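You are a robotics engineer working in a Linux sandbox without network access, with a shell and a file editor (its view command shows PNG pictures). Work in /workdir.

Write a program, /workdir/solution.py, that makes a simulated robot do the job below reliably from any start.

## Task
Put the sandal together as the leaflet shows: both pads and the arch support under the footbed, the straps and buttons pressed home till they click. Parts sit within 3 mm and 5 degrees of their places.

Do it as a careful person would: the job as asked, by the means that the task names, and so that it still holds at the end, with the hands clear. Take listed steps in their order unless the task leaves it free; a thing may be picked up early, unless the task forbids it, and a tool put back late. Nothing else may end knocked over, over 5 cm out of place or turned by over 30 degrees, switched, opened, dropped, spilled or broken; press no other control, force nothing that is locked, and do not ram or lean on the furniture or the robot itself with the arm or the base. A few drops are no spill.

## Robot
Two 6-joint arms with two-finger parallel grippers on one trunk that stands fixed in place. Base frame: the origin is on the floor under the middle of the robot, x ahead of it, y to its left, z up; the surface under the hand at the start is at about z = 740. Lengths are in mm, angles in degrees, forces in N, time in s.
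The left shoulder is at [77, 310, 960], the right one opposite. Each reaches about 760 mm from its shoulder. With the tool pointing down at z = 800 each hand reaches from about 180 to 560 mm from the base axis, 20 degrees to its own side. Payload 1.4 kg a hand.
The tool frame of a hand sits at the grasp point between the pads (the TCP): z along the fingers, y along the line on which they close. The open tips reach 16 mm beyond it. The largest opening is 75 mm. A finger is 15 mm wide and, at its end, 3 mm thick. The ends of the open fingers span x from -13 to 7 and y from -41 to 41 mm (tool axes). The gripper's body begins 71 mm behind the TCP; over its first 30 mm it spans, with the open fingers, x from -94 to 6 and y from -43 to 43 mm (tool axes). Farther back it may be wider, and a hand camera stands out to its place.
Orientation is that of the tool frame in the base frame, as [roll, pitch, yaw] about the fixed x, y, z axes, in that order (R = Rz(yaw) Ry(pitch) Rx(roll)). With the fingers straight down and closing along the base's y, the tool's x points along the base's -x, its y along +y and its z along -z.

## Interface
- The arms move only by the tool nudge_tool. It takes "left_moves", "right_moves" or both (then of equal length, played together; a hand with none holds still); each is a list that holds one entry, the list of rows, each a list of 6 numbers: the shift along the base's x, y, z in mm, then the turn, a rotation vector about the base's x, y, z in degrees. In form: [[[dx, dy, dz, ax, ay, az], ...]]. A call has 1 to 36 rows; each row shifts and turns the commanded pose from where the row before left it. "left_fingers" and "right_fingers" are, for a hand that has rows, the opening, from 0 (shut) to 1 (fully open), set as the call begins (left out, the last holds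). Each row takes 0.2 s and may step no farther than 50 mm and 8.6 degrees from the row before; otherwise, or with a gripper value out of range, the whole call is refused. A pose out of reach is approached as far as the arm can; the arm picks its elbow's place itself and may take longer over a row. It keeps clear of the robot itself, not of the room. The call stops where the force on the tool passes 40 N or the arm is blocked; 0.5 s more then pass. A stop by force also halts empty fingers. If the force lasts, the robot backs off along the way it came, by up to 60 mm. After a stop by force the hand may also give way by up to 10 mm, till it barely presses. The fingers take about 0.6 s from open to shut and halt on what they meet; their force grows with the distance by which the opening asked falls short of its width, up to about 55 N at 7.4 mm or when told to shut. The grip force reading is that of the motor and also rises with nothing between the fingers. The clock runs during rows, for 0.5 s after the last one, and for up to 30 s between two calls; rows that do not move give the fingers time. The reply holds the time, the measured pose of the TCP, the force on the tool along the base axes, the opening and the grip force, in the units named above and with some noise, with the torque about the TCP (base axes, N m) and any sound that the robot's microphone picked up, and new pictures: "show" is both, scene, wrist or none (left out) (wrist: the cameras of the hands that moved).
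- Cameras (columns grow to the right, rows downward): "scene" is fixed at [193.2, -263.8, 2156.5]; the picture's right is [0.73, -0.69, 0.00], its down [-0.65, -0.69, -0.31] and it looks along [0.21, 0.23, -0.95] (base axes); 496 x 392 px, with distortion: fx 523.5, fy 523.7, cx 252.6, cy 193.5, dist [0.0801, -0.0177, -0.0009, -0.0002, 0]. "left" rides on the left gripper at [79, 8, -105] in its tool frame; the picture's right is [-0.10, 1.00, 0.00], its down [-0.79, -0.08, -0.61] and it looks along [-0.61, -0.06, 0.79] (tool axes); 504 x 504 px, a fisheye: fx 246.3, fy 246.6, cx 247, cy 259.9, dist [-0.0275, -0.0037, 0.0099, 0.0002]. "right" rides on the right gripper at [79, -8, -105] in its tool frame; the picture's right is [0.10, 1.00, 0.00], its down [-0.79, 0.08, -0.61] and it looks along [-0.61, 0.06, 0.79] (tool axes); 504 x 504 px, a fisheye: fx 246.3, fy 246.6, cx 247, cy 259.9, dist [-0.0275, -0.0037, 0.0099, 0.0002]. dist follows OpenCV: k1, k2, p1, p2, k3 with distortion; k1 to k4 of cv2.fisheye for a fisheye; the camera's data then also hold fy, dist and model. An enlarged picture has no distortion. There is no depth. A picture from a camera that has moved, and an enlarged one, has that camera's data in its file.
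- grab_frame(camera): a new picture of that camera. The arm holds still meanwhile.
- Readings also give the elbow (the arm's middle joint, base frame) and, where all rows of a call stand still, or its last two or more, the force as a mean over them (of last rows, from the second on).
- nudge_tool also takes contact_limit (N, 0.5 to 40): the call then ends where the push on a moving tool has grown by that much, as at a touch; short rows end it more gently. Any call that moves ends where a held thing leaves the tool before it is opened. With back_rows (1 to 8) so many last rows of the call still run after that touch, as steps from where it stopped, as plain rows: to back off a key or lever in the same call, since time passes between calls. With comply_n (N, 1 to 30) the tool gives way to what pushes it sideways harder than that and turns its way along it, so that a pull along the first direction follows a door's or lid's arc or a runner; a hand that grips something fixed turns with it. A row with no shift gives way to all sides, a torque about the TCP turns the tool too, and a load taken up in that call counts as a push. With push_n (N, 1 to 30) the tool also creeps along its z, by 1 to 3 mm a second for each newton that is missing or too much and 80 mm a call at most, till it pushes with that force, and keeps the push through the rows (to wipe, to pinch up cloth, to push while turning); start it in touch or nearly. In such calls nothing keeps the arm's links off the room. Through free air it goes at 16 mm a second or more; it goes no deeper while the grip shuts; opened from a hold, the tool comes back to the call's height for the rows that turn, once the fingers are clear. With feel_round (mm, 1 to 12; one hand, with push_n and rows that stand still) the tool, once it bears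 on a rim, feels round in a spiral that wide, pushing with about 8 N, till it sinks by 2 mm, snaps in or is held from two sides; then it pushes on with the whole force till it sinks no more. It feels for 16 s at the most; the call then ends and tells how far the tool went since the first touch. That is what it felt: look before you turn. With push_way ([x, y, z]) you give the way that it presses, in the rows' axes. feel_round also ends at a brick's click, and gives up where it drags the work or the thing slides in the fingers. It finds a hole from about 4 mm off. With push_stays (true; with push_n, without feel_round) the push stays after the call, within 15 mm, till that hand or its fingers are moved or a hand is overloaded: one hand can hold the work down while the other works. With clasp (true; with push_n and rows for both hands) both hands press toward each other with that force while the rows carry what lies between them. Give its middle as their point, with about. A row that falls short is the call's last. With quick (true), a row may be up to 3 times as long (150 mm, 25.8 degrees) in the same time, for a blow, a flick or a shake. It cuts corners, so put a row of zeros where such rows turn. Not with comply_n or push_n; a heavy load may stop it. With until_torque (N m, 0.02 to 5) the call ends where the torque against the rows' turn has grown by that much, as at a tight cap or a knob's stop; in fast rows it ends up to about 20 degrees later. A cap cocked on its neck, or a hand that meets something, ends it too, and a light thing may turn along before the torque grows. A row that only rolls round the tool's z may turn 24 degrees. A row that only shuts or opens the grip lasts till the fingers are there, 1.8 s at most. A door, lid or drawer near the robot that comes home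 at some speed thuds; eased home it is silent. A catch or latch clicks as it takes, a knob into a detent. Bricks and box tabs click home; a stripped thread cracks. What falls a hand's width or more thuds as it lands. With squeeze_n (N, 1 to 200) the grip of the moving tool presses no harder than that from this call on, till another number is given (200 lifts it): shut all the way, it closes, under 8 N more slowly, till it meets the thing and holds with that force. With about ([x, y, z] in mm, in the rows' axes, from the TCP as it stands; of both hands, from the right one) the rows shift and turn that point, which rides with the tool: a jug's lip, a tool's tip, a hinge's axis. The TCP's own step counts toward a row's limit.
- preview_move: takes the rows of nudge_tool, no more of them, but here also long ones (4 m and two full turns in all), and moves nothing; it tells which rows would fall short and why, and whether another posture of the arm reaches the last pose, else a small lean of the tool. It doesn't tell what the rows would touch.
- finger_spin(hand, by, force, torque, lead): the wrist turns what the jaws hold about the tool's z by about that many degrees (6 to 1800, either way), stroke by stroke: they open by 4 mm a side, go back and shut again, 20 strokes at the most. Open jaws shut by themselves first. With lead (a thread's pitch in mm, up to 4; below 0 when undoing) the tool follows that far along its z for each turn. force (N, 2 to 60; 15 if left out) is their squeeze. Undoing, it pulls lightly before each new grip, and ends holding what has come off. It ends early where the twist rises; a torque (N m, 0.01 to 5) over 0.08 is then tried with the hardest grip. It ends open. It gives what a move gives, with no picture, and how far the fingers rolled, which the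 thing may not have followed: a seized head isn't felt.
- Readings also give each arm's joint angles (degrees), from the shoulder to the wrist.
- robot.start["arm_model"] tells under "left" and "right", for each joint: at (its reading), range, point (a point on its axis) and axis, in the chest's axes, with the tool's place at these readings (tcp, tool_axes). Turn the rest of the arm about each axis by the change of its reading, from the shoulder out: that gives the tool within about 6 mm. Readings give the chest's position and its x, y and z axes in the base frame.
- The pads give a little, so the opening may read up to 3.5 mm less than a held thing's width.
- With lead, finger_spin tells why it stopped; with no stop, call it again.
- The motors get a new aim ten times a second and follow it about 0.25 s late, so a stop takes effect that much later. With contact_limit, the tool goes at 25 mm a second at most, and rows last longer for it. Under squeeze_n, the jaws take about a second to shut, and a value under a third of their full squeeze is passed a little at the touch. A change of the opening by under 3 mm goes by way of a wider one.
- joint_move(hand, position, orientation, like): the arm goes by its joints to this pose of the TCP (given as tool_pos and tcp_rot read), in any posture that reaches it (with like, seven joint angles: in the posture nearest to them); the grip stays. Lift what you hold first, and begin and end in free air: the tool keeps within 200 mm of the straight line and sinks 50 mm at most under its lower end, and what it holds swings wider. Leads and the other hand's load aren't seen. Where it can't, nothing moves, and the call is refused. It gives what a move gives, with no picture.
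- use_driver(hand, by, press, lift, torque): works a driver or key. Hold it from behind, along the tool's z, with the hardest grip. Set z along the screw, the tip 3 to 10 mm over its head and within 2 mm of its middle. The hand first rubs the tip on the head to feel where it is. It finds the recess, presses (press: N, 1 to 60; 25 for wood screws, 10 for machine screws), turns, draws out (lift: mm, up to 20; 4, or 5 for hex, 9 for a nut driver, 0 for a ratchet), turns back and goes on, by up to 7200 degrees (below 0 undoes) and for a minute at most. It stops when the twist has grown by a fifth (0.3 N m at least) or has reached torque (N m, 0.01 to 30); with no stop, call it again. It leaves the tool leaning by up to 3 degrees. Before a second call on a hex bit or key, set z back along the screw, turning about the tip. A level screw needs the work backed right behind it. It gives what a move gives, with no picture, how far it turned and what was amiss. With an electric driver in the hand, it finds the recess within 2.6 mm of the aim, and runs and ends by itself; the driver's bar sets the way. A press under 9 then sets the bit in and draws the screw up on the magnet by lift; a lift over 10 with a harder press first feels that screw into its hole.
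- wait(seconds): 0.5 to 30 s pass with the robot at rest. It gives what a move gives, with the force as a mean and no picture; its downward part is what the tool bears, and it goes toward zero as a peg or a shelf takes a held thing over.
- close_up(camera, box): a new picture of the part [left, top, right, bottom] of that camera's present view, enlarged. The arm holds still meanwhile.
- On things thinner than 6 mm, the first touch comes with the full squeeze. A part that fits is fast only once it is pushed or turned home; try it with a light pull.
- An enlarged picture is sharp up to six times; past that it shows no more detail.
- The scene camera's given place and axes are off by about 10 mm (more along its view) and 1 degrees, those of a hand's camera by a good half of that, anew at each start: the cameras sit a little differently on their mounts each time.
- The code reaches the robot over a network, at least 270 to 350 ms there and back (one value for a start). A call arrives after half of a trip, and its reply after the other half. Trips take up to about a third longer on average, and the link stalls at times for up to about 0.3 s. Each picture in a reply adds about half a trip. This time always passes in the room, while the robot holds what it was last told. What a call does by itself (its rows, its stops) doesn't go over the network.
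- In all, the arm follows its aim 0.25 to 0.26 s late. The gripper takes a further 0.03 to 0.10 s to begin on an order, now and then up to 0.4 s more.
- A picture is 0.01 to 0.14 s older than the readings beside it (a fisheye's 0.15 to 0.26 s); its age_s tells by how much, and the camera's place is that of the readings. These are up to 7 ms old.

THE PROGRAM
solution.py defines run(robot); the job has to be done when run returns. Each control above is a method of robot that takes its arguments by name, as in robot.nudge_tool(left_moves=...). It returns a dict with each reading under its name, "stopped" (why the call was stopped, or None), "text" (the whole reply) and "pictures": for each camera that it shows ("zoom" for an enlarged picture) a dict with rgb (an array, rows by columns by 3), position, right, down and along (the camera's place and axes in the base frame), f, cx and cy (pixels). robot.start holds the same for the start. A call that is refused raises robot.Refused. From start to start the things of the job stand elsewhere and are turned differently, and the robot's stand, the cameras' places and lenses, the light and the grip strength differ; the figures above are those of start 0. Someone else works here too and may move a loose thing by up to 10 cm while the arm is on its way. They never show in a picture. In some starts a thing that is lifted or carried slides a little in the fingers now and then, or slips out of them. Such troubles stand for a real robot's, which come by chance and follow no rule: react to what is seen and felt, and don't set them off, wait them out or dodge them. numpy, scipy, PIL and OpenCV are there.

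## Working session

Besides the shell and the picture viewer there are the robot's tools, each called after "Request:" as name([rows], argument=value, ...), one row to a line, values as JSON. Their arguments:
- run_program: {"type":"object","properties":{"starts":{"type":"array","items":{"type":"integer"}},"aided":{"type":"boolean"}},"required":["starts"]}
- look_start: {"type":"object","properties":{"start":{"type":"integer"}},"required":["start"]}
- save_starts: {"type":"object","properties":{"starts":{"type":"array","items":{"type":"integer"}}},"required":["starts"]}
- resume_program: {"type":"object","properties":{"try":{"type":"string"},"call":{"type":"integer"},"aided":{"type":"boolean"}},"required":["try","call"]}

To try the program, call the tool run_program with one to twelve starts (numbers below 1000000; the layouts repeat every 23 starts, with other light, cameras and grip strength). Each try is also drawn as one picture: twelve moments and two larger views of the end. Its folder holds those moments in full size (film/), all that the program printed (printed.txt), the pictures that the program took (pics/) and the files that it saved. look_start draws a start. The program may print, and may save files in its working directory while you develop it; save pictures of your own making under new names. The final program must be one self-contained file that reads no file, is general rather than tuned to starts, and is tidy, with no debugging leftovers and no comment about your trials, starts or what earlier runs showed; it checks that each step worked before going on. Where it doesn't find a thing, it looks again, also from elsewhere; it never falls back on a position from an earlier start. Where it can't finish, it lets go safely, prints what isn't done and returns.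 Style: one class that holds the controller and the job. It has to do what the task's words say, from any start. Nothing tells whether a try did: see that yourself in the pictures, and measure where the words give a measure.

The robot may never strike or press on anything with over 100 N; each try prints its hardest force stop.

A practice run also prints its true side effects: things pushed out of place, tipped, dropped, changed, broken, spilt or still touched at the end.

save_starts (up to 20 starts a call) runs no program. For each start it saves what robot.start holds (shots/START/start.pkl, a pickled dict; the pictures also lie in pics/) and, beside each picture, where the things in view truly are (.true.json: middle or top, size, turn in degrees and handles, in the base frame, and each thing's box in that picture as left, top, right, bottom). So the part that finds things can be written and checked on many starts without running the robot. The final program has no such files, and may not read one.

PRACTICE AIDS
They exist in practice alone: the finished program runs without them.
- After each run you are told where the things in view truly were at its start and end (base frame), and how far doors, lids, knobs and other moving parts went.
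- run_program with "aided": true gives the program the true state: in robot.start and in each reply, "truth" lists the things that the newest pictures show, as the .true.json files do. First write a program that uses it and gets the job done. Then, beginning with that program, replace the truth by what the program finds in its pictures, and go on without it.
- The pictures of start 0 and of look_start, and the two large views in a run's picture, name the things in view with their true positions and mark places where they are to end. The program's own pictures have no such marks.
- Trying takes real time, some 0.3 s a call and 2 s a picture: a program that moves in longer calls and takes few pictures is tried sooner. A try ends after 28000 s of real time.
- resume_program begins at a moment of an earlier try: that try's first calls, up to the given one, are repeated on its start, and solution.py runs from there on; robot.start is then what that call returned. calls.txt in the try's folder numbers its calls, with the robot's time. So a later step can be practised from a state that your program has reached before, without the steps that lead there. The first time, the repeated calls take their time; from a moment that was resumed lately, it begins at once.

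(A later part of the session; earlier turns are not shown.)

```bash
cd /workdir; sed -n 275,520p src/70_job.py
```

```text
        clouds = [apply(inv(view.arm.mount), piece) for piece in hand_pieces(view.width)[2:-1]]
        edges = np.linspace(*CHEST[:, 1], 12)
        clouds += [apply(to_camera, self.chest + box((CHEST[0, 0], a, CHEST[0, 2]), (CHEST[1, 0], b, CHEST[1, 2]), 40))
                   for a, b in zip(edges, edges[1:])]
        for arm in self.arms:
            frames = arm.base @ chain(self.joints(arm))
            clouds += [apply(to_camera, middle + ball(ARM_RADIUS)) for middle in arm_balls(frames)[:10 if arm is view.arm else 12]]
            if arm is not view.arm:
                clouds += [apply(to_camera @ frames[6], piece) for piece in hand_pieces(self.width(arm))]
        clouds += [apply(inv(view.arm.mount), piece) for piece in hand_pieces(view.width)[:2]]
        mask = cv2.dilate(np.uint8(cv2.blur(view.rgb.max(2), (5, 5)) < 7), np.ones((13, 13)))
        for cloud in clouds:
            cloud = cloud[unit(cloud)[:, 2] > 0.2]
            if len(cloud) > 2:
                cv2.fillConvexPoly(mask, cv2.convexHull(np.int32(np.round(project(view.cam, cloud)))), 1)
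        return cv2.dilate(mask, np.ones((5, 5)))

    def picture(self, arm):
        return self.view(arm, self.robot.grab_frame(camera=arm.hand)["pictures"][arm.hand])

    def close_up(self, arm, points):
        """An enlarged picture round points that are given in the camera's axes."""
        pixels = np.clip(project(arm.lens, points), 0, 503)
        half = np.clip(np.ptp(pixels, axis=0).max() / 2 + 6, 42, 125)
        middle = np.clip((pixels.min(0) + pixels.max(0)) / 2, half, 503 - half)
        frame_box = [int(v) for v in (*(middle - half), *(middle + half))]
        return self.view(arm, self.robot.close_up(camera=arm.hand, box=frame_box)["pictures"]["zoom"])

    def look_at(self, arm, points):
        """A picture that shows these points, enlarged if they allow it."""
        points = apply(inv(self.tool(arm) @ arm.mount), points)
        return self.close_up(arm, points) if np.ptp(project(arm.lens, points), axis=0).max() < 300 else self.picture(arm)

    # ------------------------------------------------------------ calibration

    def fit_mount(self, arm, views):
        """Finds how the camera sits on the hand from pictures of the fingers."""
        fingers = [finger_shape(view.width) for view in views]

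        def fit_from(mount):
            for reach in 10, 8, 6, 5, 4, 3, 2, 1.5, 1, 0.6:
                rows = [edge_rows(shape, np.eye(4), make_view(view.cam, mount), reach, 200) for shape, view in zip(fingers, views)]
                J, offset, clear, pixels = map(np.concatenate, zip(*rows))
                J = -np.c_[J[:, :3], J[:, 3:] - np.radians(np.cross(mount[:3, 3], J[:, :3]))]
                step, _, hits = robust_step(J, offset, clear, pixels, np.repeat([0.03, 10], 3), gap(arm.mount, mount))
                mount = moved(mount, step)
            return Record(pose=mount, share=hits.mean())

        arm.mount = best_of(map(fit_from, jogged(arm.mount, 10))).pose

    def sight(self, view, anchor, found):
        """Notes where a view shows a thing that lies flat, the anchor with this number."""
        floor = np.diag(np.repeat([0.5, 0.15], 3) ** 2)
        noise = np.linalg.inv(found.information + 1e-5 * np.eye(6)) + floor
        self.sightings.append(Record(arm=view.arm, q=view.q, anchor=anchor, root=np.linalg.inv(np.linalg.cholesky(noise)),
                                     seen=view.arm.mount @ inv(view.pose) @ found.pose))

    def calibrate(self):
        """Fits the errors of both arms, and the places of the anchors, to all sightings."""
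        if not self.sightings:
            return
        hand = np.array([HANDS.index(sighting.arm.hand) for sighting in self.sightings])
        base = np.array([arm.base for arm in self.arms])[hand]
        q, anchor, root, seen = (np.array([getattr(s, key) for s in self.sightings]) for key in ("q", "anchor", "root", "seen"))
        n = len(USUAL_ERRORS)

        def unpack(x):
            steps = np.zeros((len(self.anchors), 6))
            steps[:, [0, 1, 5]] = x[2 * n:].reshape(-1, 3) * [100, 100, 30]
            return USUAL_ERRORS + x[:2 * n].reshape(2, n) * ERROR_SPREAD, moved(np.array(self.anchors), steps)

        def misfit(x):
            errors, anchors = unpack(x)
            off = np.einsum("nij,nj->ni", root, gap(true_tool(base, q, errors[hand]) @ seen, anchors[anchor]))
            return np.r_[x, (off / (1 + (off ** 2).sum(1, keepdims=True) / 20) ** 0.35).ravel()]

        first = [(arm.errors - USUAL_ERRORS) / ERROR_SPREAD for arm in self.arms] + [np.zeros(3 * len(self.anchors))]
        errors, anchors = unpack(least_squares(misfit, np.concatenate(first), ftol=1e-4, max_nfev=15).x)
        self.anchors = list(anchors)
        for arm, values in zip(self.arms, errors):
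            arm.errors = values

    def update_poses(self, views):
        for view in views:
            view.pose = self.tool(view.arm, view.q) @ view.arm.mount

    def find_boards(self, views):
        """Finds both boards, by their colour and then by their edges, and calibrates the arms by them."""
        def best_fit(poses, views, reaches, count):
            fits = (fit(board.shape, T, [view], reaches, (reaches[0], reaches[0] / 6), count) for T in poses for view in views)
            return max(fits, key=lambda found: found.hits)

        board, self.anchors, aside = self.boards[0], [], np.array([0 * X, X, Y, -X, -Y])
        self.update_poses(views)
        poses = raised(postures(board, 48), BOARD_TOP - TABLE)
        starts = np.concatenate([about(Z, np.arange(0, 90, 15.0)), shift(35 * aside[1:]), shift(70 * aside[1:])])
        for _, T in guesses(views, "green", board.skin[:90], poses, (50, -700), (750, 600), 2, surround=100):
            for _ in range(2):
                T = best_fit(T @ starts, nearest(views, T[:3, 3], 5), (30, 30, 20, 12, 6, 3), 120).pose
                T = shift([*T[:2, 3], BOARD_TOP]) @ about(Z, heading(T[:3, 0]))
            self.anchors.append(T)
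        for reaches, steps in ((30, 30, 20, 12, 6), aside[:1]), ((12, 6, 3, 2), 20 * aside), ((4, 2, 1), aside[:1]):
            self.sightings = []
            for view in views:
                for k, T in enumerate(self.anchors):
                    found = best_fit(T @ shift(steps), [view], reaches, 240)
                    if found.share > 0.45 and found.hits > 40:
                        self.sight(view, k, found)
            self.calibrate()
            self.update_poses(views)
        for board, T in zip(self.boards, self.anchors):
            board.pose = T

    def measure_grey(self, views):
        """Takes the table's grey, as each hand camera shows it, from between and round the boards."""
        a, b = (board.pose for board in self.boards)
        rim = np.c_[np.vstack([oblong(300, 300, 20), circle(205)]), np.zeros(56)]
        places = np.vstack([apply(a, rim), apply(b, rim), apply(shift((a + b)[:3, 3] / 2), rim * 0.6)])
        for arm in self.arms:
            colours = []
            for view in (view for view in views if view.arm is arm):
                col, row = np.clip(project(view.cam, apply(inv(view.pose), places)), 0, 503).astype(int).T
                colours.append(view.rgb[row, col][view.mask[row, col] == 0])
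            colours = np.vstack(colours) + 3.0
            tints = np.log(colours / colours.mean(1, keepdims=True))
            arm.grey = np.median(colours[np.linalg.norm(tints - np.median(tints, 0), axis=1) < 0.08], 0) - 3
        for view in views:
            view.grey, view.likeness = view.arm.grey, {}

    # ------------------------------------------------------------ finding the parts

    def look_round(self, calibrating=False):
        """Pictures of the whole table from the lookouts of both hands."""
        views = []
        for arm in self.arms:
            own = []
            for k in range(len(LOOKOUTS)):
                self.travel(arm, self.lookout(arm, k), FULL_OPENING)
                own.append(self.picture(arm))
            if calibrating:
                fingers = [self.close_up(arm, apply(inv(arm.mount), finger_rings(FULL_OPENING)[:, :6].reshape(-1, 3)))]
                self.travel(arm, self.lookout(arm, 0), 20)
                fingers.append(self.close_up(arm, apply(inv(arm.mount), finger_rings(20)[:, :7].reshape(-1, 3))))
                self.fit_mount(arm, own[-3:] + fingers)
            views += own
        return views

    def find_leaflet(self, views):
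        right, left = sorted((board.pose[:3, 3] for board in self.boards), key=lambda middle: middle[1])
        facing = heading(left - right) - 90
        middle = ((left + right) / 2 + about(Z, facing)[:3, 0] * 200)[:2]
        (_, T), = guesses(views, "white", self.leaflet.border, about(Z, facing + np.arange(-45, 46, 3.0)), middle - 300, middle + 300, 1)
        self.leaflet.pose = fit(self.leaflet.shape, T, views, (20, 12, 6, 4), (30, 30, 5, 0.3, 1, 10), 80).pose

    def find_part(self, part, views):
        """The pose in which a part best meets what is still unexplained in the views.

        The outsole is sought by the footbed or the toe strap where those cover it. Near where a part was, it is likelier;
        if it shows nowhere, it may be hidden there.
        """
        def trust(T):
            return 0.5 ** sum(norm(apply(T, part.middle) - place) < 25 for place in part.missed)

        mark = [other for other in self.with_contents(part) if other.colour in (part.colour, "tan", "red")][-1]
        marks = apply(mark.seat if mark.seated else np.eye(4), mark.skin[:90])
        middles = np.array([board.pose[:2, 3] for board in self.boards])
        poses = raised(postures(part, 48) if part.radius > 30 else part.rests[:1], 4)
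        options = guesses(views, mark.colour, marks, poses, middles.min(0) - 280, middles.max(0) + 280, 30, 10 + part.radius / 5,
                          heights=self.leaflet_heights())
        shape, best = self.whole(part).shape, (-np.inf, options[0][1]) if part.pose is None else (0.08 * trust(part.pose), part.pose)
        for score, T in options:
            score = np.sqrt(max(score, 0)) * trust(T)
            if part.pose is not None and norm((T - part.pose)[:2, 3]) > 130:
                score *= 0.7
            if score * 0.85 > best[0]:
                found = fit(shape, T, nearest(views, T[:3, 3], 7), (10, 7, 5, 3, 2), (8, 10), 60, 1)
                best = max(best, (score * found.share, found.pose), key=lambda option: option[0])
        self.note("find", part, Record(score=best[0], at=best[1][:3, 3].round()))
        part.clear = best[0] > 0.3
        return best[1]

    def find_parts(self, views):
        explain(views, self.leaflet)
        for part in sorted([self.outsole] + self.to_do(), key=lambda part: -part.radius):
            self.put(part, self.find_part(part, views))
            for found in self.with_contents(part):
                explain(views, found)

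    def find_sockets(self, views):
        boards = np.logical_or(*(area(apply(board.pose, board.shape.V)) for board in self.boards))
        self.sockets = boards & (plan_view(views, "tan", [*MAP_CORNER, SOCKET_TOP], CELL, MAP_SIZE) > 0.4)

    def survey(self):
        """Finds all parts; the first time, it also finds what stands about them and calibrates the arms."""
        first = self.outsole.pose is None
        views = self.look_round(first)
        if first:
            self.find_boards(views)
            self.measure_grey(views)
            self.find_leaflet(views)
        self.find_parts(views)
        if first:
            self.find_sockets(views)
        self.note("survey", self.outsole, Record())

    def inspect(self, part, margin, earlier=()):
        """Two enlarged views of a part with a margin round it, from elsewhere than the earlier ones."""
        views = []
        for _ in range(2):
            arm, q = self.vantage(part, [*earlier, *views])
            self.travel(arm, q, FULL_OPENING)
            around = apply(part.pose, part.middle) + ball(part.radius + margin)
            views.append(self.close_up(arm, apply(inv(self.tool(arm) @ arm.mount), around)))
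        return views

    def locate(self, part):
        """Measures where a loose part lies now, or the outsole with what is seated in it."""
        views, load = self.inspect(part, 10), self.load(part)
        for view in views:
            view.blockers = [triangles(other.shape, inv(view.pose) @ other.pose) for other in load]
        near = distance_to(area(apply(part.pose, part.skin[:200]))) < 8
        found = fit_closely(self.whole(part), part.pose, views, np.ptp(self.heights(self.with_contents(part) + load)[near]) < 1)
        self.note("locate", part, found)
        part.clear = found.share > 0.45
        if not part.clear:
            part.missed.append(apply(part.pose, part.middle))
            raise RuntimeError(f"the {part.name} is not where it was seen")
        self.put(part, self.settled(part, found.pose))

    def put(self, part, pose):
        """Notes a part's pose, and so those of all that is seated in it."""
        part.pose = pose
        for other in self.steps:
            if other.seated:
                other.pose = self.outsole.pose @ other.seat

    def whole(self, part, but=None):
        """A part as it shows: the outsole with what is seated in it."""
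        shown = [other for other in self.with_contents(part)[1 + 3 * self.footbed.seated:] if other is not but]
        return Record(**{**vars(part), "shape": joined([part.shape] + [placed(other.seat, other.top) for other in shown])})

    def note(self, *things):
        pass

    # ------------------------------------------------------------ planning
```

```bash
cd /workdir; sed -n 520,742p src/70_job.py
```

```text
    def efforts(self, part, poses, arm, grips, openings, room=None):
        """What it costs a hand to hold a part in each of the poses, by each grip, turned by each symmetry."""
        local = part.folds[None] @ grips[:, None]
        costs = np.full((len(poses), *local.shape[:2]), np.inf)
        lowest = (poses[:, 2, :] @ (local @ np.c_[HAND[::9], np.ones(len(HAND[::9]))].T)).min(-1)
        at = np.nonzero(np.moveaxis(lowest, -1, 0) > TABLE)
        tools, openings = poses[at[0]] @ local[at[1:]], np.minimum(openings[at[1]], FULL_OPENING)
        cost = np.zeros(len(tools))
        stages = tools, tools @ shift(-APPROACH * Z), raised(tools, APPROACH * 0.7)
        for stage in stages:
            ok = cost < np.inf
            cost[ok] += strain(self.joints_for(arm, stage[ok], exact=len(tools) < 20000)) / 2 if ok.any() else 0
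        for stage in stages[:2] if room is not None else ():
            ok = cost < np.inf
            cost[ok] += self.tightness(arm, room, stage[ok], openings[ok]) if ok.any() else 0
        costs[at] = cost
        return costs

    def tightness(self, arm, room, tools, openings):
        """A cost for how near a hand and its wrist come to things."""
        return crowding(room, tools, openings) + elbow_room(room, arm.base @ chain(self.joints_for(arm, tools, False)))

    def resting(self, part, spots, count, heights):
        """The poses at these spots in which a part lies level on the table or a board, with room round it. A sole may overhang a little."""
        poses, overhang = postures(part, count), 24 if part.hooks else 0
        outlines = apply(poses, part.skin[:150]) * [1, 1, 0]
        kernel = np.ones((11, 11))
        high, low = cv2.dilate(heights, kernel), cv2.erode(np.where(distance_to(self.table_top()) <= overhang, heights, 0), kernel)
        under = cells(spots[:, None, None] + outlines)
        top = high[under].max(-1)
        spot, posture = np.nonzero((top - low[under].min(-1) < 1) & (top < BOARD_TOP + 1))
        return shift(spots[spot] * [1, 1, 0] + np.outer(top[spot, posture], Z)) @ poses[posture]

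    def stopovers(self, part, reserved=None):
        """Poses for setting a part down: near each hand and between both, away from other things and the edge."""
        heights = self.heights(self.with_contents(part))
        if reserved is not None:
            heights[reserved] = 1000
        spots = np.argwhere(self.table_top()[::8, ::8]) * 8 * CELL + MAP_CORNER
        poses = self.resting(part, np.c_[spots, np.zeros(len(spots))], 12, heights)
        middles, rests = apply(poses, part.middle)[:, :2].round(), poses[:, 2, 2].round()
        _, spot, turns = np.unique(np.c_[middles, rests], axis=0, return_inverse=True, return_counts=True)
        spare = distance_to(heights > BOARD_TOP + 1)[cells(middles)] - part.radius
        risk = 1.5 * (np.maximum(0, 70 - spare) + np.maximum(0, 45 - distance_to(~self.table_top())[cells(middles)]))
        reach = [np.abs(np.linalg.norm(middles - arm.base[:2, 3], axis=1) - 350) for arm in self.arms]
        taken = np.zeros(len(poses), bool)
        for rest in np.unique(rests):
            for cost in *reach, np.maximum(*reach):
                cost = np.where(rests == rest, cost + risk + 60 / turns[spot], np.inf)
                for _ in range(3):
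                    best = cost.argmin()
                    taken |= (spot == spot[best]) & (cost < np.inf)
                    cost[np.linalg.norm(middles - middles[best], axis=1) < 45] = np.inf
        return poses[taken]

    def picking(self, part, arm, room):
        """What it costs a hand to take a part in each way, turned by each symmetry. A way that was tried before costs more."""
        ways = part.ways
        costs = self.efforts(part, part.pose[None], arm, ways.poses, ways.openings, room)[0] + ways.costs[:, None]
        way, fold = np.nonzero(costs < np.inf)
        tools = part.pose @ part.folds[fold] @ ways.poses[way]
        for tool in part.tried:
            costs[way, fold] += 3 * np.exp(-np.square((tools - tool)[:, :3, :3]).sum((1, 2)) / 0.3)
        return costs

    def prospects(self, part, goals, costs, seating, reserved=None):
        """Where a held part may go, what the rest of its way costs from there, and so from each grip of each hand."""
        stops = self.stopovers(part, reserved)
        slants, ends = slanted(part, stops)
        places = np.concatenate([goals, stops, slants])
        rooms = [self.room(arm, [part]) for arm in self.arms]
        efforts = np.stack([self.efforts(part, places, arm, part.grips, part.widths + LEEWAY, room).min(-1) for arm, room in zip(self.arms, rooms)], 1)
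        at_goals, at_stops = efforts[:len(goals)], efforts[len(goals):]
        onward = (at_goals + costs[:, None, None]).min(0, initial=np.inf) + seating
        for _ in range(4):
            rest = (at_stops[:len(stops)] + onward).min((1, 2)) + REGRIP
            rest = np.r_[rest, rest[ends] + 3]
            onward = np.minimum(onward, (at_stops + rest[:, None, None]).min(0, initial=np.inf))
        picks = np.array([self.picking(part, arm, room) for arm, room in zip(self.arms, rooms)])
        return Record(places=places, rest=np.r_[costs, rest], goals=len(goals), ease=picks.min(),
                      picks=picks + onward[:, part.ways.grip, None])

    def best_pull(self, part):
        """The cheapest way to draw a sole within reach: its cost, the hand, the hook and the sole's shift."""
        best, heights = (np.inf, None, None, None), self.heights(self.with_contents(part))
        fixed, points = self.ground(), apply(part.pose, part.skin[:400])
        underside = points[part.skin[:400, 2] < 0.5, 2].max()
        for arm in self.arms:
            room, inward = self.room(arm, [part]), unit((arm.base - part.pose)[:3, 3] * [1, 1, 0])
            usable = part.hooks.ways @ part.pose[:3, :3].T @ inward > 0.5
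            hooks = part.hooks.poses[usable]
            broadside = part.pose[:3, 1] * np.sign(part.pose[:3, 1] @ inward)
            for way in [apply(about(Z, a), unit(broadside * [1, 1, 0])) * d for a in (-20, 0, 20) for d in (45, 70, 100) if len(hooks)]:
                swept = cells(points + np.linspace(0, 1, 11)[:, None, None] * way)
                bumps = [(layer[swept] > np.maximum(layer[swept][0], underside) + 4).mean() for layer in (fixed, heights)]
                end = shift(way) @ part.pose
                costs = self.efforts(part, np.array([part.pose, end]), arm, hooks, np.zeros(len(hooks)), room).sum(0)[:, 0] + part.hooks.costs[usable]
                picks = self.efforts(part, end[None], arm, part.ways.poses, part.ways.openings, room)[0, :, 0] + part.ways.costs
                cost = costs.min() + min(picks.min(), 40) + 1000 * bumps[0] + 40 * bumps[1] ** 0.5 + norm(way) / 100
                best = min(best, (cost, arm, hooks[costs.argmin()], way), key=lambda option: option[0])
        return best

    def work_places(self):
        """Poses for the outsole, the present one first; what the steps cost at each, and how near each part lies."""
        spots = np.argwhere(self.table_top()[::12, ::12]) * 12 * CELL + MAP_CORNER
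        reach = np.array([np.linalg.norm(spots - arm.base[:2, 3], axis=1) for arm in self.arms])
        spots = spots[(reach.max(0) < 680) & (reach.min(0) < 520)]
        poses = np.concatenate([self.outsole.pose[None], self.resting(self.outsole, np.c_[spots, np.zeros(len(spots))], 24, self.ground())])
        outlines = cells(apply(poses, self.outsole.skin[:300]))
        costs, distances = np.zeros(len(poses)), []
        for pose in self.dead_ends:
            costs += 4 * REGRIP * np.exp(-np.square(gap(poses, pose) / 40).sum(-1))
        for part in self.to_do():
            distance = distance_to(area(apply(part.pose, part.skin[:200])))[outlines].min(-1)
            distance[0] = max(distance[0], 12)
            costs += np.where(distance < 12, 2 * REGRIP, 0.6 * REGRIP * np.clip(1 - distance / (40 + 40 * part.clicks), 0, 1))
            distances.append(distance)
        for part in self.to_do():
            usable = np.flatnonzero(part.seating < np.inf)[::2 if len(part.folds) < 3 else 3]
            few, grips = Record(folds=part.folds[::1 + len(part.folds) // 12]), (part.grips[usable], part.widths[usable])
            picks = np.array([self.efforts(few, part.pose[None], arm, *grips)[0].min(-1) for arm in self.arms])
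            picks = np.minimum(picks - min(picks.min(), 100), REGRIP) + part.seating[usable]
            for some in np.array_split(np.flatnonzero(costs < np.inf), 1 + len(poses) // 300):
                seats = raised(poses[some] @ part.seat, part.entry)
                seating = np.stack([self.efforts(few, seats, arm, *grips).min(-1) for arm in self.arms], 1) + picks
                costs[some] += np.minimum(seating.min((1, 2)), 100)
        return poses, costs, np.array(distances).T

    # ------------------------------------------------------------ handling

    def measure_grip(self, arm, views, others=()):
        """Corrects where the held part lies in the hand, and tells whether it was found there.

        It may have slid or swung round, or lie as in one of the other grips.
        """
        part = arm.held
        views = [make_view(view.cam, arm.mount, mask=view.mask) for view in views]
        shape = placed(inv(arm.grip), self.whole(part).shape)
        found = fit(shape, np.eye(4), views, (3, 2, 1.5, 1, 0.7), (1.5, 0.4, 1.5, 1.5, 3, 1.5))
        if found.share < 0.8:
            steps = np.random.default_rng(0).normal(size=(70, 6)) * [4, 0.5, 4, 8, 16, 8] * np.linspace(0, 1, 70)[:, None] ** 0.3
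            slides = shift(PAD_MIDDLE) @ moved(np.eye(4), steps) @ shift(-PAD_MIDDLE)
            other = best_of(fit(shape, T, views, (6, 4, 3, 2, 1.5, 1, 0.7), (4, 1, 4, 6, 12, 6), 140)
                            for T in (*(inv(grip) @ arm.grip for grip in others), *slides))
            found = other if other.share > max(found.share + 0.15, 0.6) else found
        self.note("grip", part, found)
        if found.share > 0.3:
            arm.grip = inv(found.pose @ inv(arm.grip))
        return found.share > 0.3

    def check_grip(self, arm, views, others=()):
        if not self.measure_grip(arm, views, others):
            raise RuntimeError(f"the {arm.held.name} does not lie in the hand as it should")

    def station(self, part, arm, pose, opening):
        """A place short of a pose from which the camera sees it; the hand stands aside where something is in the way."""
        aside, room = np.array([0.0, 30, 60]), self.room(arm, [part])
        stations = pose @ shift(np.outer(aside, (-1, 0, -0.3)) - APPROACH * Z)
        sight = clearance(room, np.linspace((stations @ arm.mount)[:, :3, 3], pose[:3, 3], 16)[:-4]).min(0)
        costs = self.tightness(arm, room, stations, np.full(3, opening)) + strain(self.joints_for(arm, stations))
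        return stations[np.argmin(costs + aside / 6 + 30 * np.clip(1.5 - sight / 8, 0, 1))]

    def come_to(self, part, arm, tool, opening):
        """Brings the hand to the pose tool on a part; gives the part's pose as this hand saw it from near by."""
        way, station = (part.pose @ tool)[:3, 2], self.station(part, arm, part.pose @ tool, opening)
        self.travel(arm, self.joints_for(arm, shift(-5 * way) @ station), opening)
        self.close_in(arm, station, way)
        view = self.look_at(arm, surroundings(part, part.pose))
        found = fit_nearby(self.whole(part), view)
        self.note("pregrasp", part, found)
        if found.share < 0.45:
            raise RuntimeError(f"the {part.name} is not where it was seen")
        for _ in range(2):
            self.close_in(arm, found.pose @ tool @ shift(-20 * Z), way)
        self.glide(arm, found.pose @ tool, 3.5)
        return found.pose

    def pull(self, part, arm, hook, way):
        """Draws a sole along the table with shut fingers."""
        self.come_to(part, arm, hook, 0)
        self.note("hooked", part, Record(way=way.round()))
        pushing = {"push_n": 4, "push_way": [0, 0, -1]} if part.hooks.bearing else {}
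        if pushing:
            self.press(arm, 4, 6)
        end = self.tool(arm)[:3, 3] + way + 8 * unit(way)
        for _ in range(2):
            left = (end - self.tool(arm)[:3, 3]) @ unit(way)
            if left > 6:
                self.nudge(arm, np.tile(np.r_[5 * unit(way), 0, 0, 0], (round(left / 5), 1)), **pushing)
        self.start_afresh(arm)
        self.glide(arm, shift(Z * 6 - 12 * unit(way)) @ self.tool(arm))
        self.glide(arm, raised(self.tool(arm), APPROACH))
        self.put(part, shift(way) @ part.pose)
        self.survey()

    def grasp(self, part, arm, k, fold):
        """Grips a part in way number k, turned by a symmetry; gives the grip in which the fingers came to it."""
        tool, opening, number = fold @ part.ways.poses[k], part.ways.openings[k], part.ways.grip[k]
        part.tried.append(part.pose @ tool)
        reached = inv(self.come_to(part, arm, tool, opening)) @ self.tool(arm)
        self.set_fingers(arm, 0)
        self.note("closed", part, Record(off=gap(reached, tool).round(1), opening=opening))
        if not max(part.widths[number] - 6, 1.5) < self.width(arm) < opening - 2.5:
            self.withdraw(arm, opening)
            raise RuntimeError(f"the fingers have missed the {part.name}")
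        arm.held, arm.span, arm.picked_at = part, self.width(arm), self.tool(arm)
        plain = fold @ part.grips[number]
        arm.grip = plain @ shift(apply(inv(plain) @ reached, PAD_MIDDLE) * [1, 0, 1] - PAD_MIDDLE)
        return reached

    def lift(self, arm, reached):
        """Lifts the gripped part, which may or may not have come round as the fingers shut."""
        self.glide(arm, raised(self.tool(arm), APPROACH))
        others = [reached, moved(reached, gap(arm.grip, reached) / 2)]
        if not self.measure_grip(arm, self.look_at_hand(arm), others):
            self.travel(arm, self.lookout(arm, 0))
            self.check_grip(arm, self.look_at_hand(arm), others)

    def look_at_hand(self, arm):
        return [self.look_at(arm, surroundings(arm.held, self.held_pose(arm)))]

    def held_pose(self, arm):
```

```bash
cd /workdir; cat src/50_vision.py src/60_room.py
```

```text
# ---------------------------------------------------------------- fitting shapes to pictures

EDGE_BIAS = 0.1


def edge_rows(shape, T, view, reach, count):
    """The distances (pixels) from a shape's outline to the picture's edges, and how a step of T changes them."""
    seen = inv(view.pose) @ T
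    outline = contour(shape, seen, view, count, reach)
    if len(outline.u) < 4:
        return np.zeros((0, 6)), np.zeros(0), np.zeros(0), np.zeros(0)
    points = apply(seen, outline.P)
    pixels = np.clip(reach * view.cam["f"] / np.median(np.linalg.norm(points, axis=1)), 2, 40)
    offset, clear = find_edges(view, outline, round(pixels))
    slope = np.stack([((project(view.cam, points + 0.01 * a) - outline.u) * outline.n).sum(1) / 0.01
                      for a in np.eye(3)], 1) @ view.pose[:3, :3].T
    lever = outline.P @ T[:3, :3].T
    return np.c_[slope, np.radians(np.cross(lever, slope))], offset, clear, np.full(len(clear), pixels)


def robust_step(J, offset, clear, pixels, stiffness, prior):
    """The step that best meets edge rows and a prior step; its information, and which rows it meets."""
    step = np.zeros(len(prior))
    for _ in range(4):
        weight = clear / (1 + ((offset - J @ step) / np.maximum(0.5, pixels / 4)) ** 2) / np.maximum(1.5, pixels / 3) ** 2
        information = J.T @ (J * weight[:, None])
        step = np.linalg.solve(information + np.diag(stiffness), J.T @ (weight * offset) + stiffness * prior)
    return step, information, (np.abs(offset - J @ step) < np.maximum(0.8, pixels / 4)) * np.minimum(1, 2 * clear)


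def fit(shape, T, views, reaches, spread, count=240, slack=0.01, drift=0.0):
    """Moves a shape from T onto the edges of the views.

    Edges are sought within each of the reaches (mm) in turn. spread tells how far T may be off,
    and slack how far each view; all edges may also show a little too far out or in. Gives the
    pose, what the edges tell about it (an information matrix), and the share and the number of
    outline points that lie on an edge.
    """
    start, drift = T, np.zeros((len(views), 3)) + drift
    stiffness = 1 / np.square(np.r_[np.repeat(spread, 6 // len(spread)), np.full(drift.size, slack), EDGE_BIAS])
    for reach in reaches:
        rows = [edge_rows(shape, shift(d) @ T, view, reach, count) for view, d in zip(views, drift)]
        J, offset, clear, pixels = map(np.concatenate, zip(*rows))
        J = np.c_[J, block_diag(*(row[0][:, :3] for row in rows)), pixels / reach]
        step, information, hits = robust_step(J, offset, clear, pixels, stiffness, np.r_[gap(start, T), -drift.ravel(), 0])
        T, drift = moved(T, step[:6]), drift + step[6:-1].reshape(-1, 3)
    return Record(pose=T, information=information[:6, :6], share=hits.sum() / max(len(hits), 20), hits=hits.sum(),
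                  merit=2 * hits.sum() - len(hits), drift=drift)


def best_of(fits, enough=0.93):
    """The best of some fits, or the first that is good enough."""
    best = None
    for found in fits:
        best = found if best is None or found.share > best.share else best
        if best.share > enough:
            break
    return best


def jogged(T, distance):
    """A pose, and the six poses at a distance from it."""
    return shift(np.vstack([np.zeros(3), np.eye(3), -np.eye(3)]) * distance) @ T


# ---------------------------------------------------------------- finding things by their colour

# Each colour's range of log brightness, log red over green and log green over blue, against the table's grey.
COLOURS = {
    "green": ((-0.9, 0.3), (-0.8, -0.17), (0.08, 0.6)), "black": ((-2.5, -0.65), (-0.1, 0.12), (-0.2, 0.1)),
    "white": ((0.35, 1.5), (-0.06, 0.1), (-0.06, 0.12)), "tan": ((-0.4, 0.5), (0.18, 0.36), (0.3, 0.52)),
    "orange": ((-0.8, 0.5), (0.5, 0.9), (0.5, 1.3)), "yellow": ((-0.9, 0.7), (0.08, 0.3), (0.7, 2)),
    "brass": ((-1.2, 0.5), (0.1, 0.45), (0.6, 2)), "red": ((-1.2, 0.3), (0.65, 1.6), (-0.1, 0.3)),
    "blue": ((-1.2, 0.4), (-1, -0.1), (-1, -0.25))}


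def likeness(view, colour):
    """How much each pixel looks like a colour (0 to 1)."""
    if colour not in view.likeness:
        logs = np.log((view.rgb + np.float32(3)) / np.float32(view.grey + 3))
        features = logs @ np.float32([BRIGHT, (1, -1, 0), (0, 1, -1)]).T
        low, high = np.float32(COLOURS[colour]).T
        slack = np.float32([0.3, 0.1, 0.12]) + 0.15 * np.abs(np.clip(0, low, high)) * np.float32([0, 1, 1])
        outside = (features - np.clip(features, low, high)) / slack
        view.likeness = {colour: np.clip(1 - np.sqrt(outside ** 2 @ np.ones(3, np.float32)), 0, 1)}
    return view.likeness[colour]


def plan_view(views, colour, corner, cell, size):
    """The likeness to a colour of a level grid of places from a corner on, as a mean over the views that see them."""
    coarse = np.array(size) // 4 + 1
    x, y = np.meshgrid(*((np.arange(n) * 4 + 1.5) * cell for n in coarse), indexing="ij")
    places = np.c_[x.ravel(), y.ravel(), np.zeros(x.size)] + corner
    total, weight = np.float32(0), np.float32(0.4)
    for view in views:
        pixels = np.float32(project(view.cam, apply(inv(view.pose), places))).reshape(*coarse, 2)
        pixels = cv2.resize(pixels, None, fx=4, fy=4)[:size[0], :size[1]]
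        free = cv2.remap(view.unexplained, pixels, None, cv2.INTER_NEAREST)
        total, weight = total + free * sample(likeness(view, colour), pixels), weight + free
    return total / weight


def explain(views, part):
    """Takes the pixels that show a part out of all further searches."""
    for view in views:
        col, row = np.clip(project(view.cam, apply(inv(view.pose) @ part.pose, part.skin)), 0, 503).astype(int).T
        cover = np.zeros_like(view.mask)
        cover[row, col] = 1
        view.unexplained[(cv2.dilate(cover, np.ones((7, 7))) > 0) & (likeness(view, part.colour) > 0.1)] = 0


def centring(part, T, view):
    """The shift across the line of sight that brings a small part onto the nearest patch of its colour and size."""
    middle = apply(inv(view.pose) @ T, part.middle)
    pixel, radius = project(view.cam, middle)[0], part.radius * view.cam["f"] / norm(middle)
    patches = cv2.GaussianBlur(likeness(view, part.colour) * (view.mask == 0), (0, 0), radius / 2, borderType=cv2.BORDER_CONSTANT)
    spots = np.indices(patches.shape)[::-1].reshape(2, -1).T
    patches = patches.ravel() * (patches == cv2.dilate(patches, np.ones((5, 5)))).ravel()
    pixel = spots[(patches / (6 + np.linalg.norm(spots - pixel, axis=1) / radius)).argmax()] if patches.max() > 0.1 else pixel
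    return view.pose[:3, :3] @ (rays(view.cam, pixel)[0] * norm(middle) - middle)


def levelled(part, T):
    """The pose next to T in which a part would lie on a level surface."""
    ups = (part.rests[:, None] @ part.folds)[..., 2, :3].reshape(-1, 3)
    middle = apply(T, part.middle)
    return shift(middle) @ swing(T[:3, :3] @ ups[(ups @ T[2, :3]).argmax()], Z) @ shift(-middle) @ T


def flipped(part, T):
    return T @ shift(part.middle) @ about(X, 180) @ shift(-part.middle)


def righted(part, T):
    """A pose that looks the same, with the top of a reversible part up."""
    return flipped(part, T) if part.reversible and T[2, 2] < -0.1 else T


def fit_closely(part, T, views, flat):
    """Fits a loose part to enlarged views. On flat ground it takes more to believe that it lies tilted.

    A round part is tried in all its tilts, and the one that explains the most edge is taken, a button's hole included.
    """
    T, middle, small, is_round = righted(part, T), apply(T, part.middle), part.radius < 40, len(part.folds) > 2
    drift = np.array([centring(part, T, view) for view in views]) if small else 0.0
    if is_round:
        tilts = [0, 180] + [30] * 6 + [90] * 6 + [140] * 6 * (not part.reversible)
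        starts = shift(middle) @ about(Z, np.arange(len(tilts)) * 60.0) @ about(Y, np.array(tilts, float)) @ shift(-part.middle)
    else:
        level = levelled(part, T)
        length = level[:3, np.ptp(part.skin, axis=0).argmax()]
        starts = [level, T, *shift(middle) @ about(length, np.array([-25.0, 25, -50, 50, 90])) @ shift(-middle) @ level]
    reaches = (3, 2, 2, 1.5, 1, 0.7) if part.radius < 30 else (8, 6, 4, 3, 2, 1.5, 1, 0.7)

    def best_from(poses, spread):
        fits = (fit(part.shape, pose, views, reaches, spread, 500 if is_round else 140, 3, drift) for pose in poses)
        found = max(fits, key=lambda found: found.merit) if is_round else best_of(fits, 0.95 if small else 0.8)
        if is_round and not part.reversible:
            others = [fit(part.shape, flipped(part, found.pose) @ shift(Z * up), views, reaches[-3:], spread, 500, 3, found.drift) for up in (0, 3)]
            found = max([found] + others, key=lambda found: found.merit)
        found.pose = righted(part, found.pose)
        return found

    free = best_from(starts, (8, 20))
    level = best_from([levelled(part, pose) for pose in (free.pose, *starts[:1 + is_round])], (8, 8, 8, 0.5, 0.5, 20))
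    return level if level.share + (0.2 if flat else 0.02) > free.share else free


def fit_large(shape, T, views):
    """Fits a large shape that lies nearly level and whose pose is nearly known. After a poor fit, it looks farther off."""
    def best_from(starts):
        return best_of((fit(shape, start, views, [r for r in (8, 6, 4, 3, 2, 1.5, 1, 0.7) if r <= reach], (6, 6, 3, 1, 1, 3), 400)
                        for start, reach in starts), 0.75)

    found = best_from([(T, 3), (T, 8)] + [(start, 4) for distance in (4, 9) for start in jogged(T, distance)[1:]])
    if found.share < 0.5:
        steps = np.vstack([circle(11, n=8), circle(19, n=12)])
        other = best_from((start, 6) for start in shift(np.c_[steps, np.zeros(len(steps))]) @ T)
        found = other if other.share > max(found.share + 0.1, 0.5) else found
    return found


def fit_nearby(part, view):
    """Fits a part whose pose is nearly known to a single view."""
    if part.radius > 30:
        return fit_large(part.shape, part.pose, [view])
    starts = jogged(shift(centring(part, part.pose, view)) @ part.pose, 3.5)
    return best_of((fit(part.shape, T, [view], (3, 2, 2, 1.5, 1, 0.7), (4, 4, 2, 1.5, 1.5, 3), 140) for T in starts), 0.85)


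def surroundings(part, T):
    """Points round a part, for framing a picture of it."""
    points = part.skin[:200]
    return apply(T, points + 7 * unit(points - part.middle))


def nearest(views, point, count):
    """The views that show a point from nearest by."""
    def distance(view):
        seen = apply(inv(view.pose), point)
        col, row = np.clip(project(view.cam, seen)[0], 0, 503).astype(int)
        return norm(seen) + (0 if view.unexplained[row, col] else 1000)
    return sorted(views, key=distance)[:count]


def postures(part, count):
    """The ways in which a part may lie at the origin, in count steps round the vertical."""
    yaws = about(Z, np.arange(count) * 360 / count)
    return np.array([yaw @ rest for rest in part.rests
                     for yaw in (yaws if abs(rest[2, 2]) < 0.5 else yaws[:max(1, count // len(part.folds))])])


def slanted(part, poses):
    """Poses from which a part falls into one of these resting poses when it is let go, and the number of that one for each."""
    tilts = [(k, tilt) for k, T in enumerate(poses) for tilt in part.slants.get(round(T[2, 2]), ())]
    ends, tilts = np.array([k for k, _ in tilts], int), np.reshape([tilt for _, tilt in tilts], (-1, 3))
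    tilted = poses[ends] @ shift(part.middle) @ turn(tilts) @ shift(-part.middle)
    return raised(tilted, apply(poses[ends], part.shape.V)[..., 2].min(-1) - apply(tilted, part.shape.V)[..., 2].min(-1)), ends


def guesses(views, colour, marks, poses, low, high, count, apart=200, surround=40, heights=None):
    """Where between the corners low and high, in one of the poses, marks best stand out in a colour.

    Gives count guesses that lie at least so far apart, and not too many close together. Places under a map of heights do not count.
    """
    radius = np.linalg.norm(marks - marks.mean(0), axis=1).max()
    cell = np.clip(radius / 10, 4, 10)
    points = np.round(apply(poses, marks) / cell).astype(int)
    reach = np.abs(points[..., :2]).max() + 3
    size = np.ceil((np.array(high) - low) / cell).astype(int) + 1
    corner = np.array(low) - reach * cell
    floor = 0 if heights is None else heights[cells(np.moveaxis(np.indices(size + 2 * reach), 0, -1) * cell + corner)]
    field = {}
    for k in np.unique(points[..., 2]):
        layer = plan_view(views, colour, [*corner, TABLE + k * cell], cell, size + 2 * reach)
        layer -= cv2.GaussianBlur(layer, (0, 0), min(8 + 0.6 * radius, surround) / cell)
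        field[k] = np.where(TABLE + k * cell + 12 > floor, layer, -0.1)
    top, best = np.full(size, -1.0), np.zeros(size, int)
    for n, cloud in enumerate(points + [reach, reach, 0]):
        score = sum(field[k][i:i + size[0], j:j + size[1]] for i, j, k in cloud) / len(marks)
        best[score > top] = n
        top = np.maximum(top, score)
    out, appeal, places = [], top, np.moveaxis(np.indices(size), 0, -1) * cell + low
    for _ in range(count):
        at = np.unravel_index(appeal.argmax(), size)
        out.append((top[at], shift([*places[at], TABLE]) @ poses[best[at]]))
        distance = np.linalg.norm(places - places[at], axis=-1)
        appeal = np.where(distance < apart, -1, np.where(distance < 3 * apart, 0.85, 1) * appeal)
    return out




def elbow_room(room, frames):
    """A cost for how near the wrist of an arm with these frames, and the end of its forearm, come to things."""
    points = (arm_balls(frames)[:, 9:11, None] + ball(30)[::2]).reshape(len(frames), 26, 3)
    lack = 1 - clearance(room, points).min(-1) / MARGINS[-1]
    return np.where(lack < 0.4, 40 * lack ** 2, np.inf)
# ---------------------------------------------------------------- free space, as a map of heights

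CELL, MAP_CORNER, MAP_SIZE = 2.0, np.array([-150.0, -900.0]), np.array([560, 860])
MARGINS = np.float32([1, 3, 6, 12, 24, 44])


def cells(points):
    index = np.clip((points[..., :2] - MAP_CORNER) / CELL + 0.5, 0, MAP_SIZE - 1).astype(np.int32)
    return index[..., 0], index[..., 1]


def area(points):
    """The map's cells within the convex hull of points."""
    corners = cv2.convexHull(np.column_stack(cells(points)[::-1]))
    return cv2.fillConvexPoly(np.zeros(MAP_SIZE, np.uint8), corners, 1) > 0


def distance_to(region):
    return cv2.distanceTransform(np.uint8(~region), cv2.DIST_L2, 5) * CELL


def on_map(heights, points):
    np.maximum.at(heights, cells(points), points[:, 2])


def swell(heights):
    """The heights with all things grown sideways by each of the margins."""
    layers = [heights]
    for radius in np.diff(np.ceil(MARGINS / CELL), prepend=0).astype(int):
        layers.append(cv2.dilate(layers[-1], cv2.getStructuringElement(cv2.MORPH_ELLIPSE, (2 * radius + 1,) * 2)))
    return layers[1:]


def clearance(room, points):
    """How far points keep from all things in a swollen map, up to the last margin."""
    index, z = np.ravel_multi_index(cells(points), MAP_SIZE), np.float32(points[..., 2])
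    return np.max([np.minimum(z - layer.take(index), margin) for layer, margin in zip(room, MARGINS)], 0)


def crowding(room, poses, openings):
    """A cost for how near a hand in these poses comes to things. Its tips may come nearest, and at need graze them."""
    wanted, limit = np.clip(3 + 0.2 * (16 - HAND[:, 2]), 0, 16), np.where(HAND[:, 2] > 3, 1.25, 0.85)
    costs = [np.zeros(0)]
    for first in range(0, len(poses), 1000):
        some = slice(first, first + 1000)
        lack = 1 - clearance(room, apply(poses[some], HAND + OPENS * openings[some, None, None])) / wanted
        worst = np.maximum(lack.max(-1), 0)
        costs.append(np.where((lack < limit).all(-1), 12 * worst ** 2 + 40 * (worst > 0.85), np.inf))
    return np.concatenate(costs)
```

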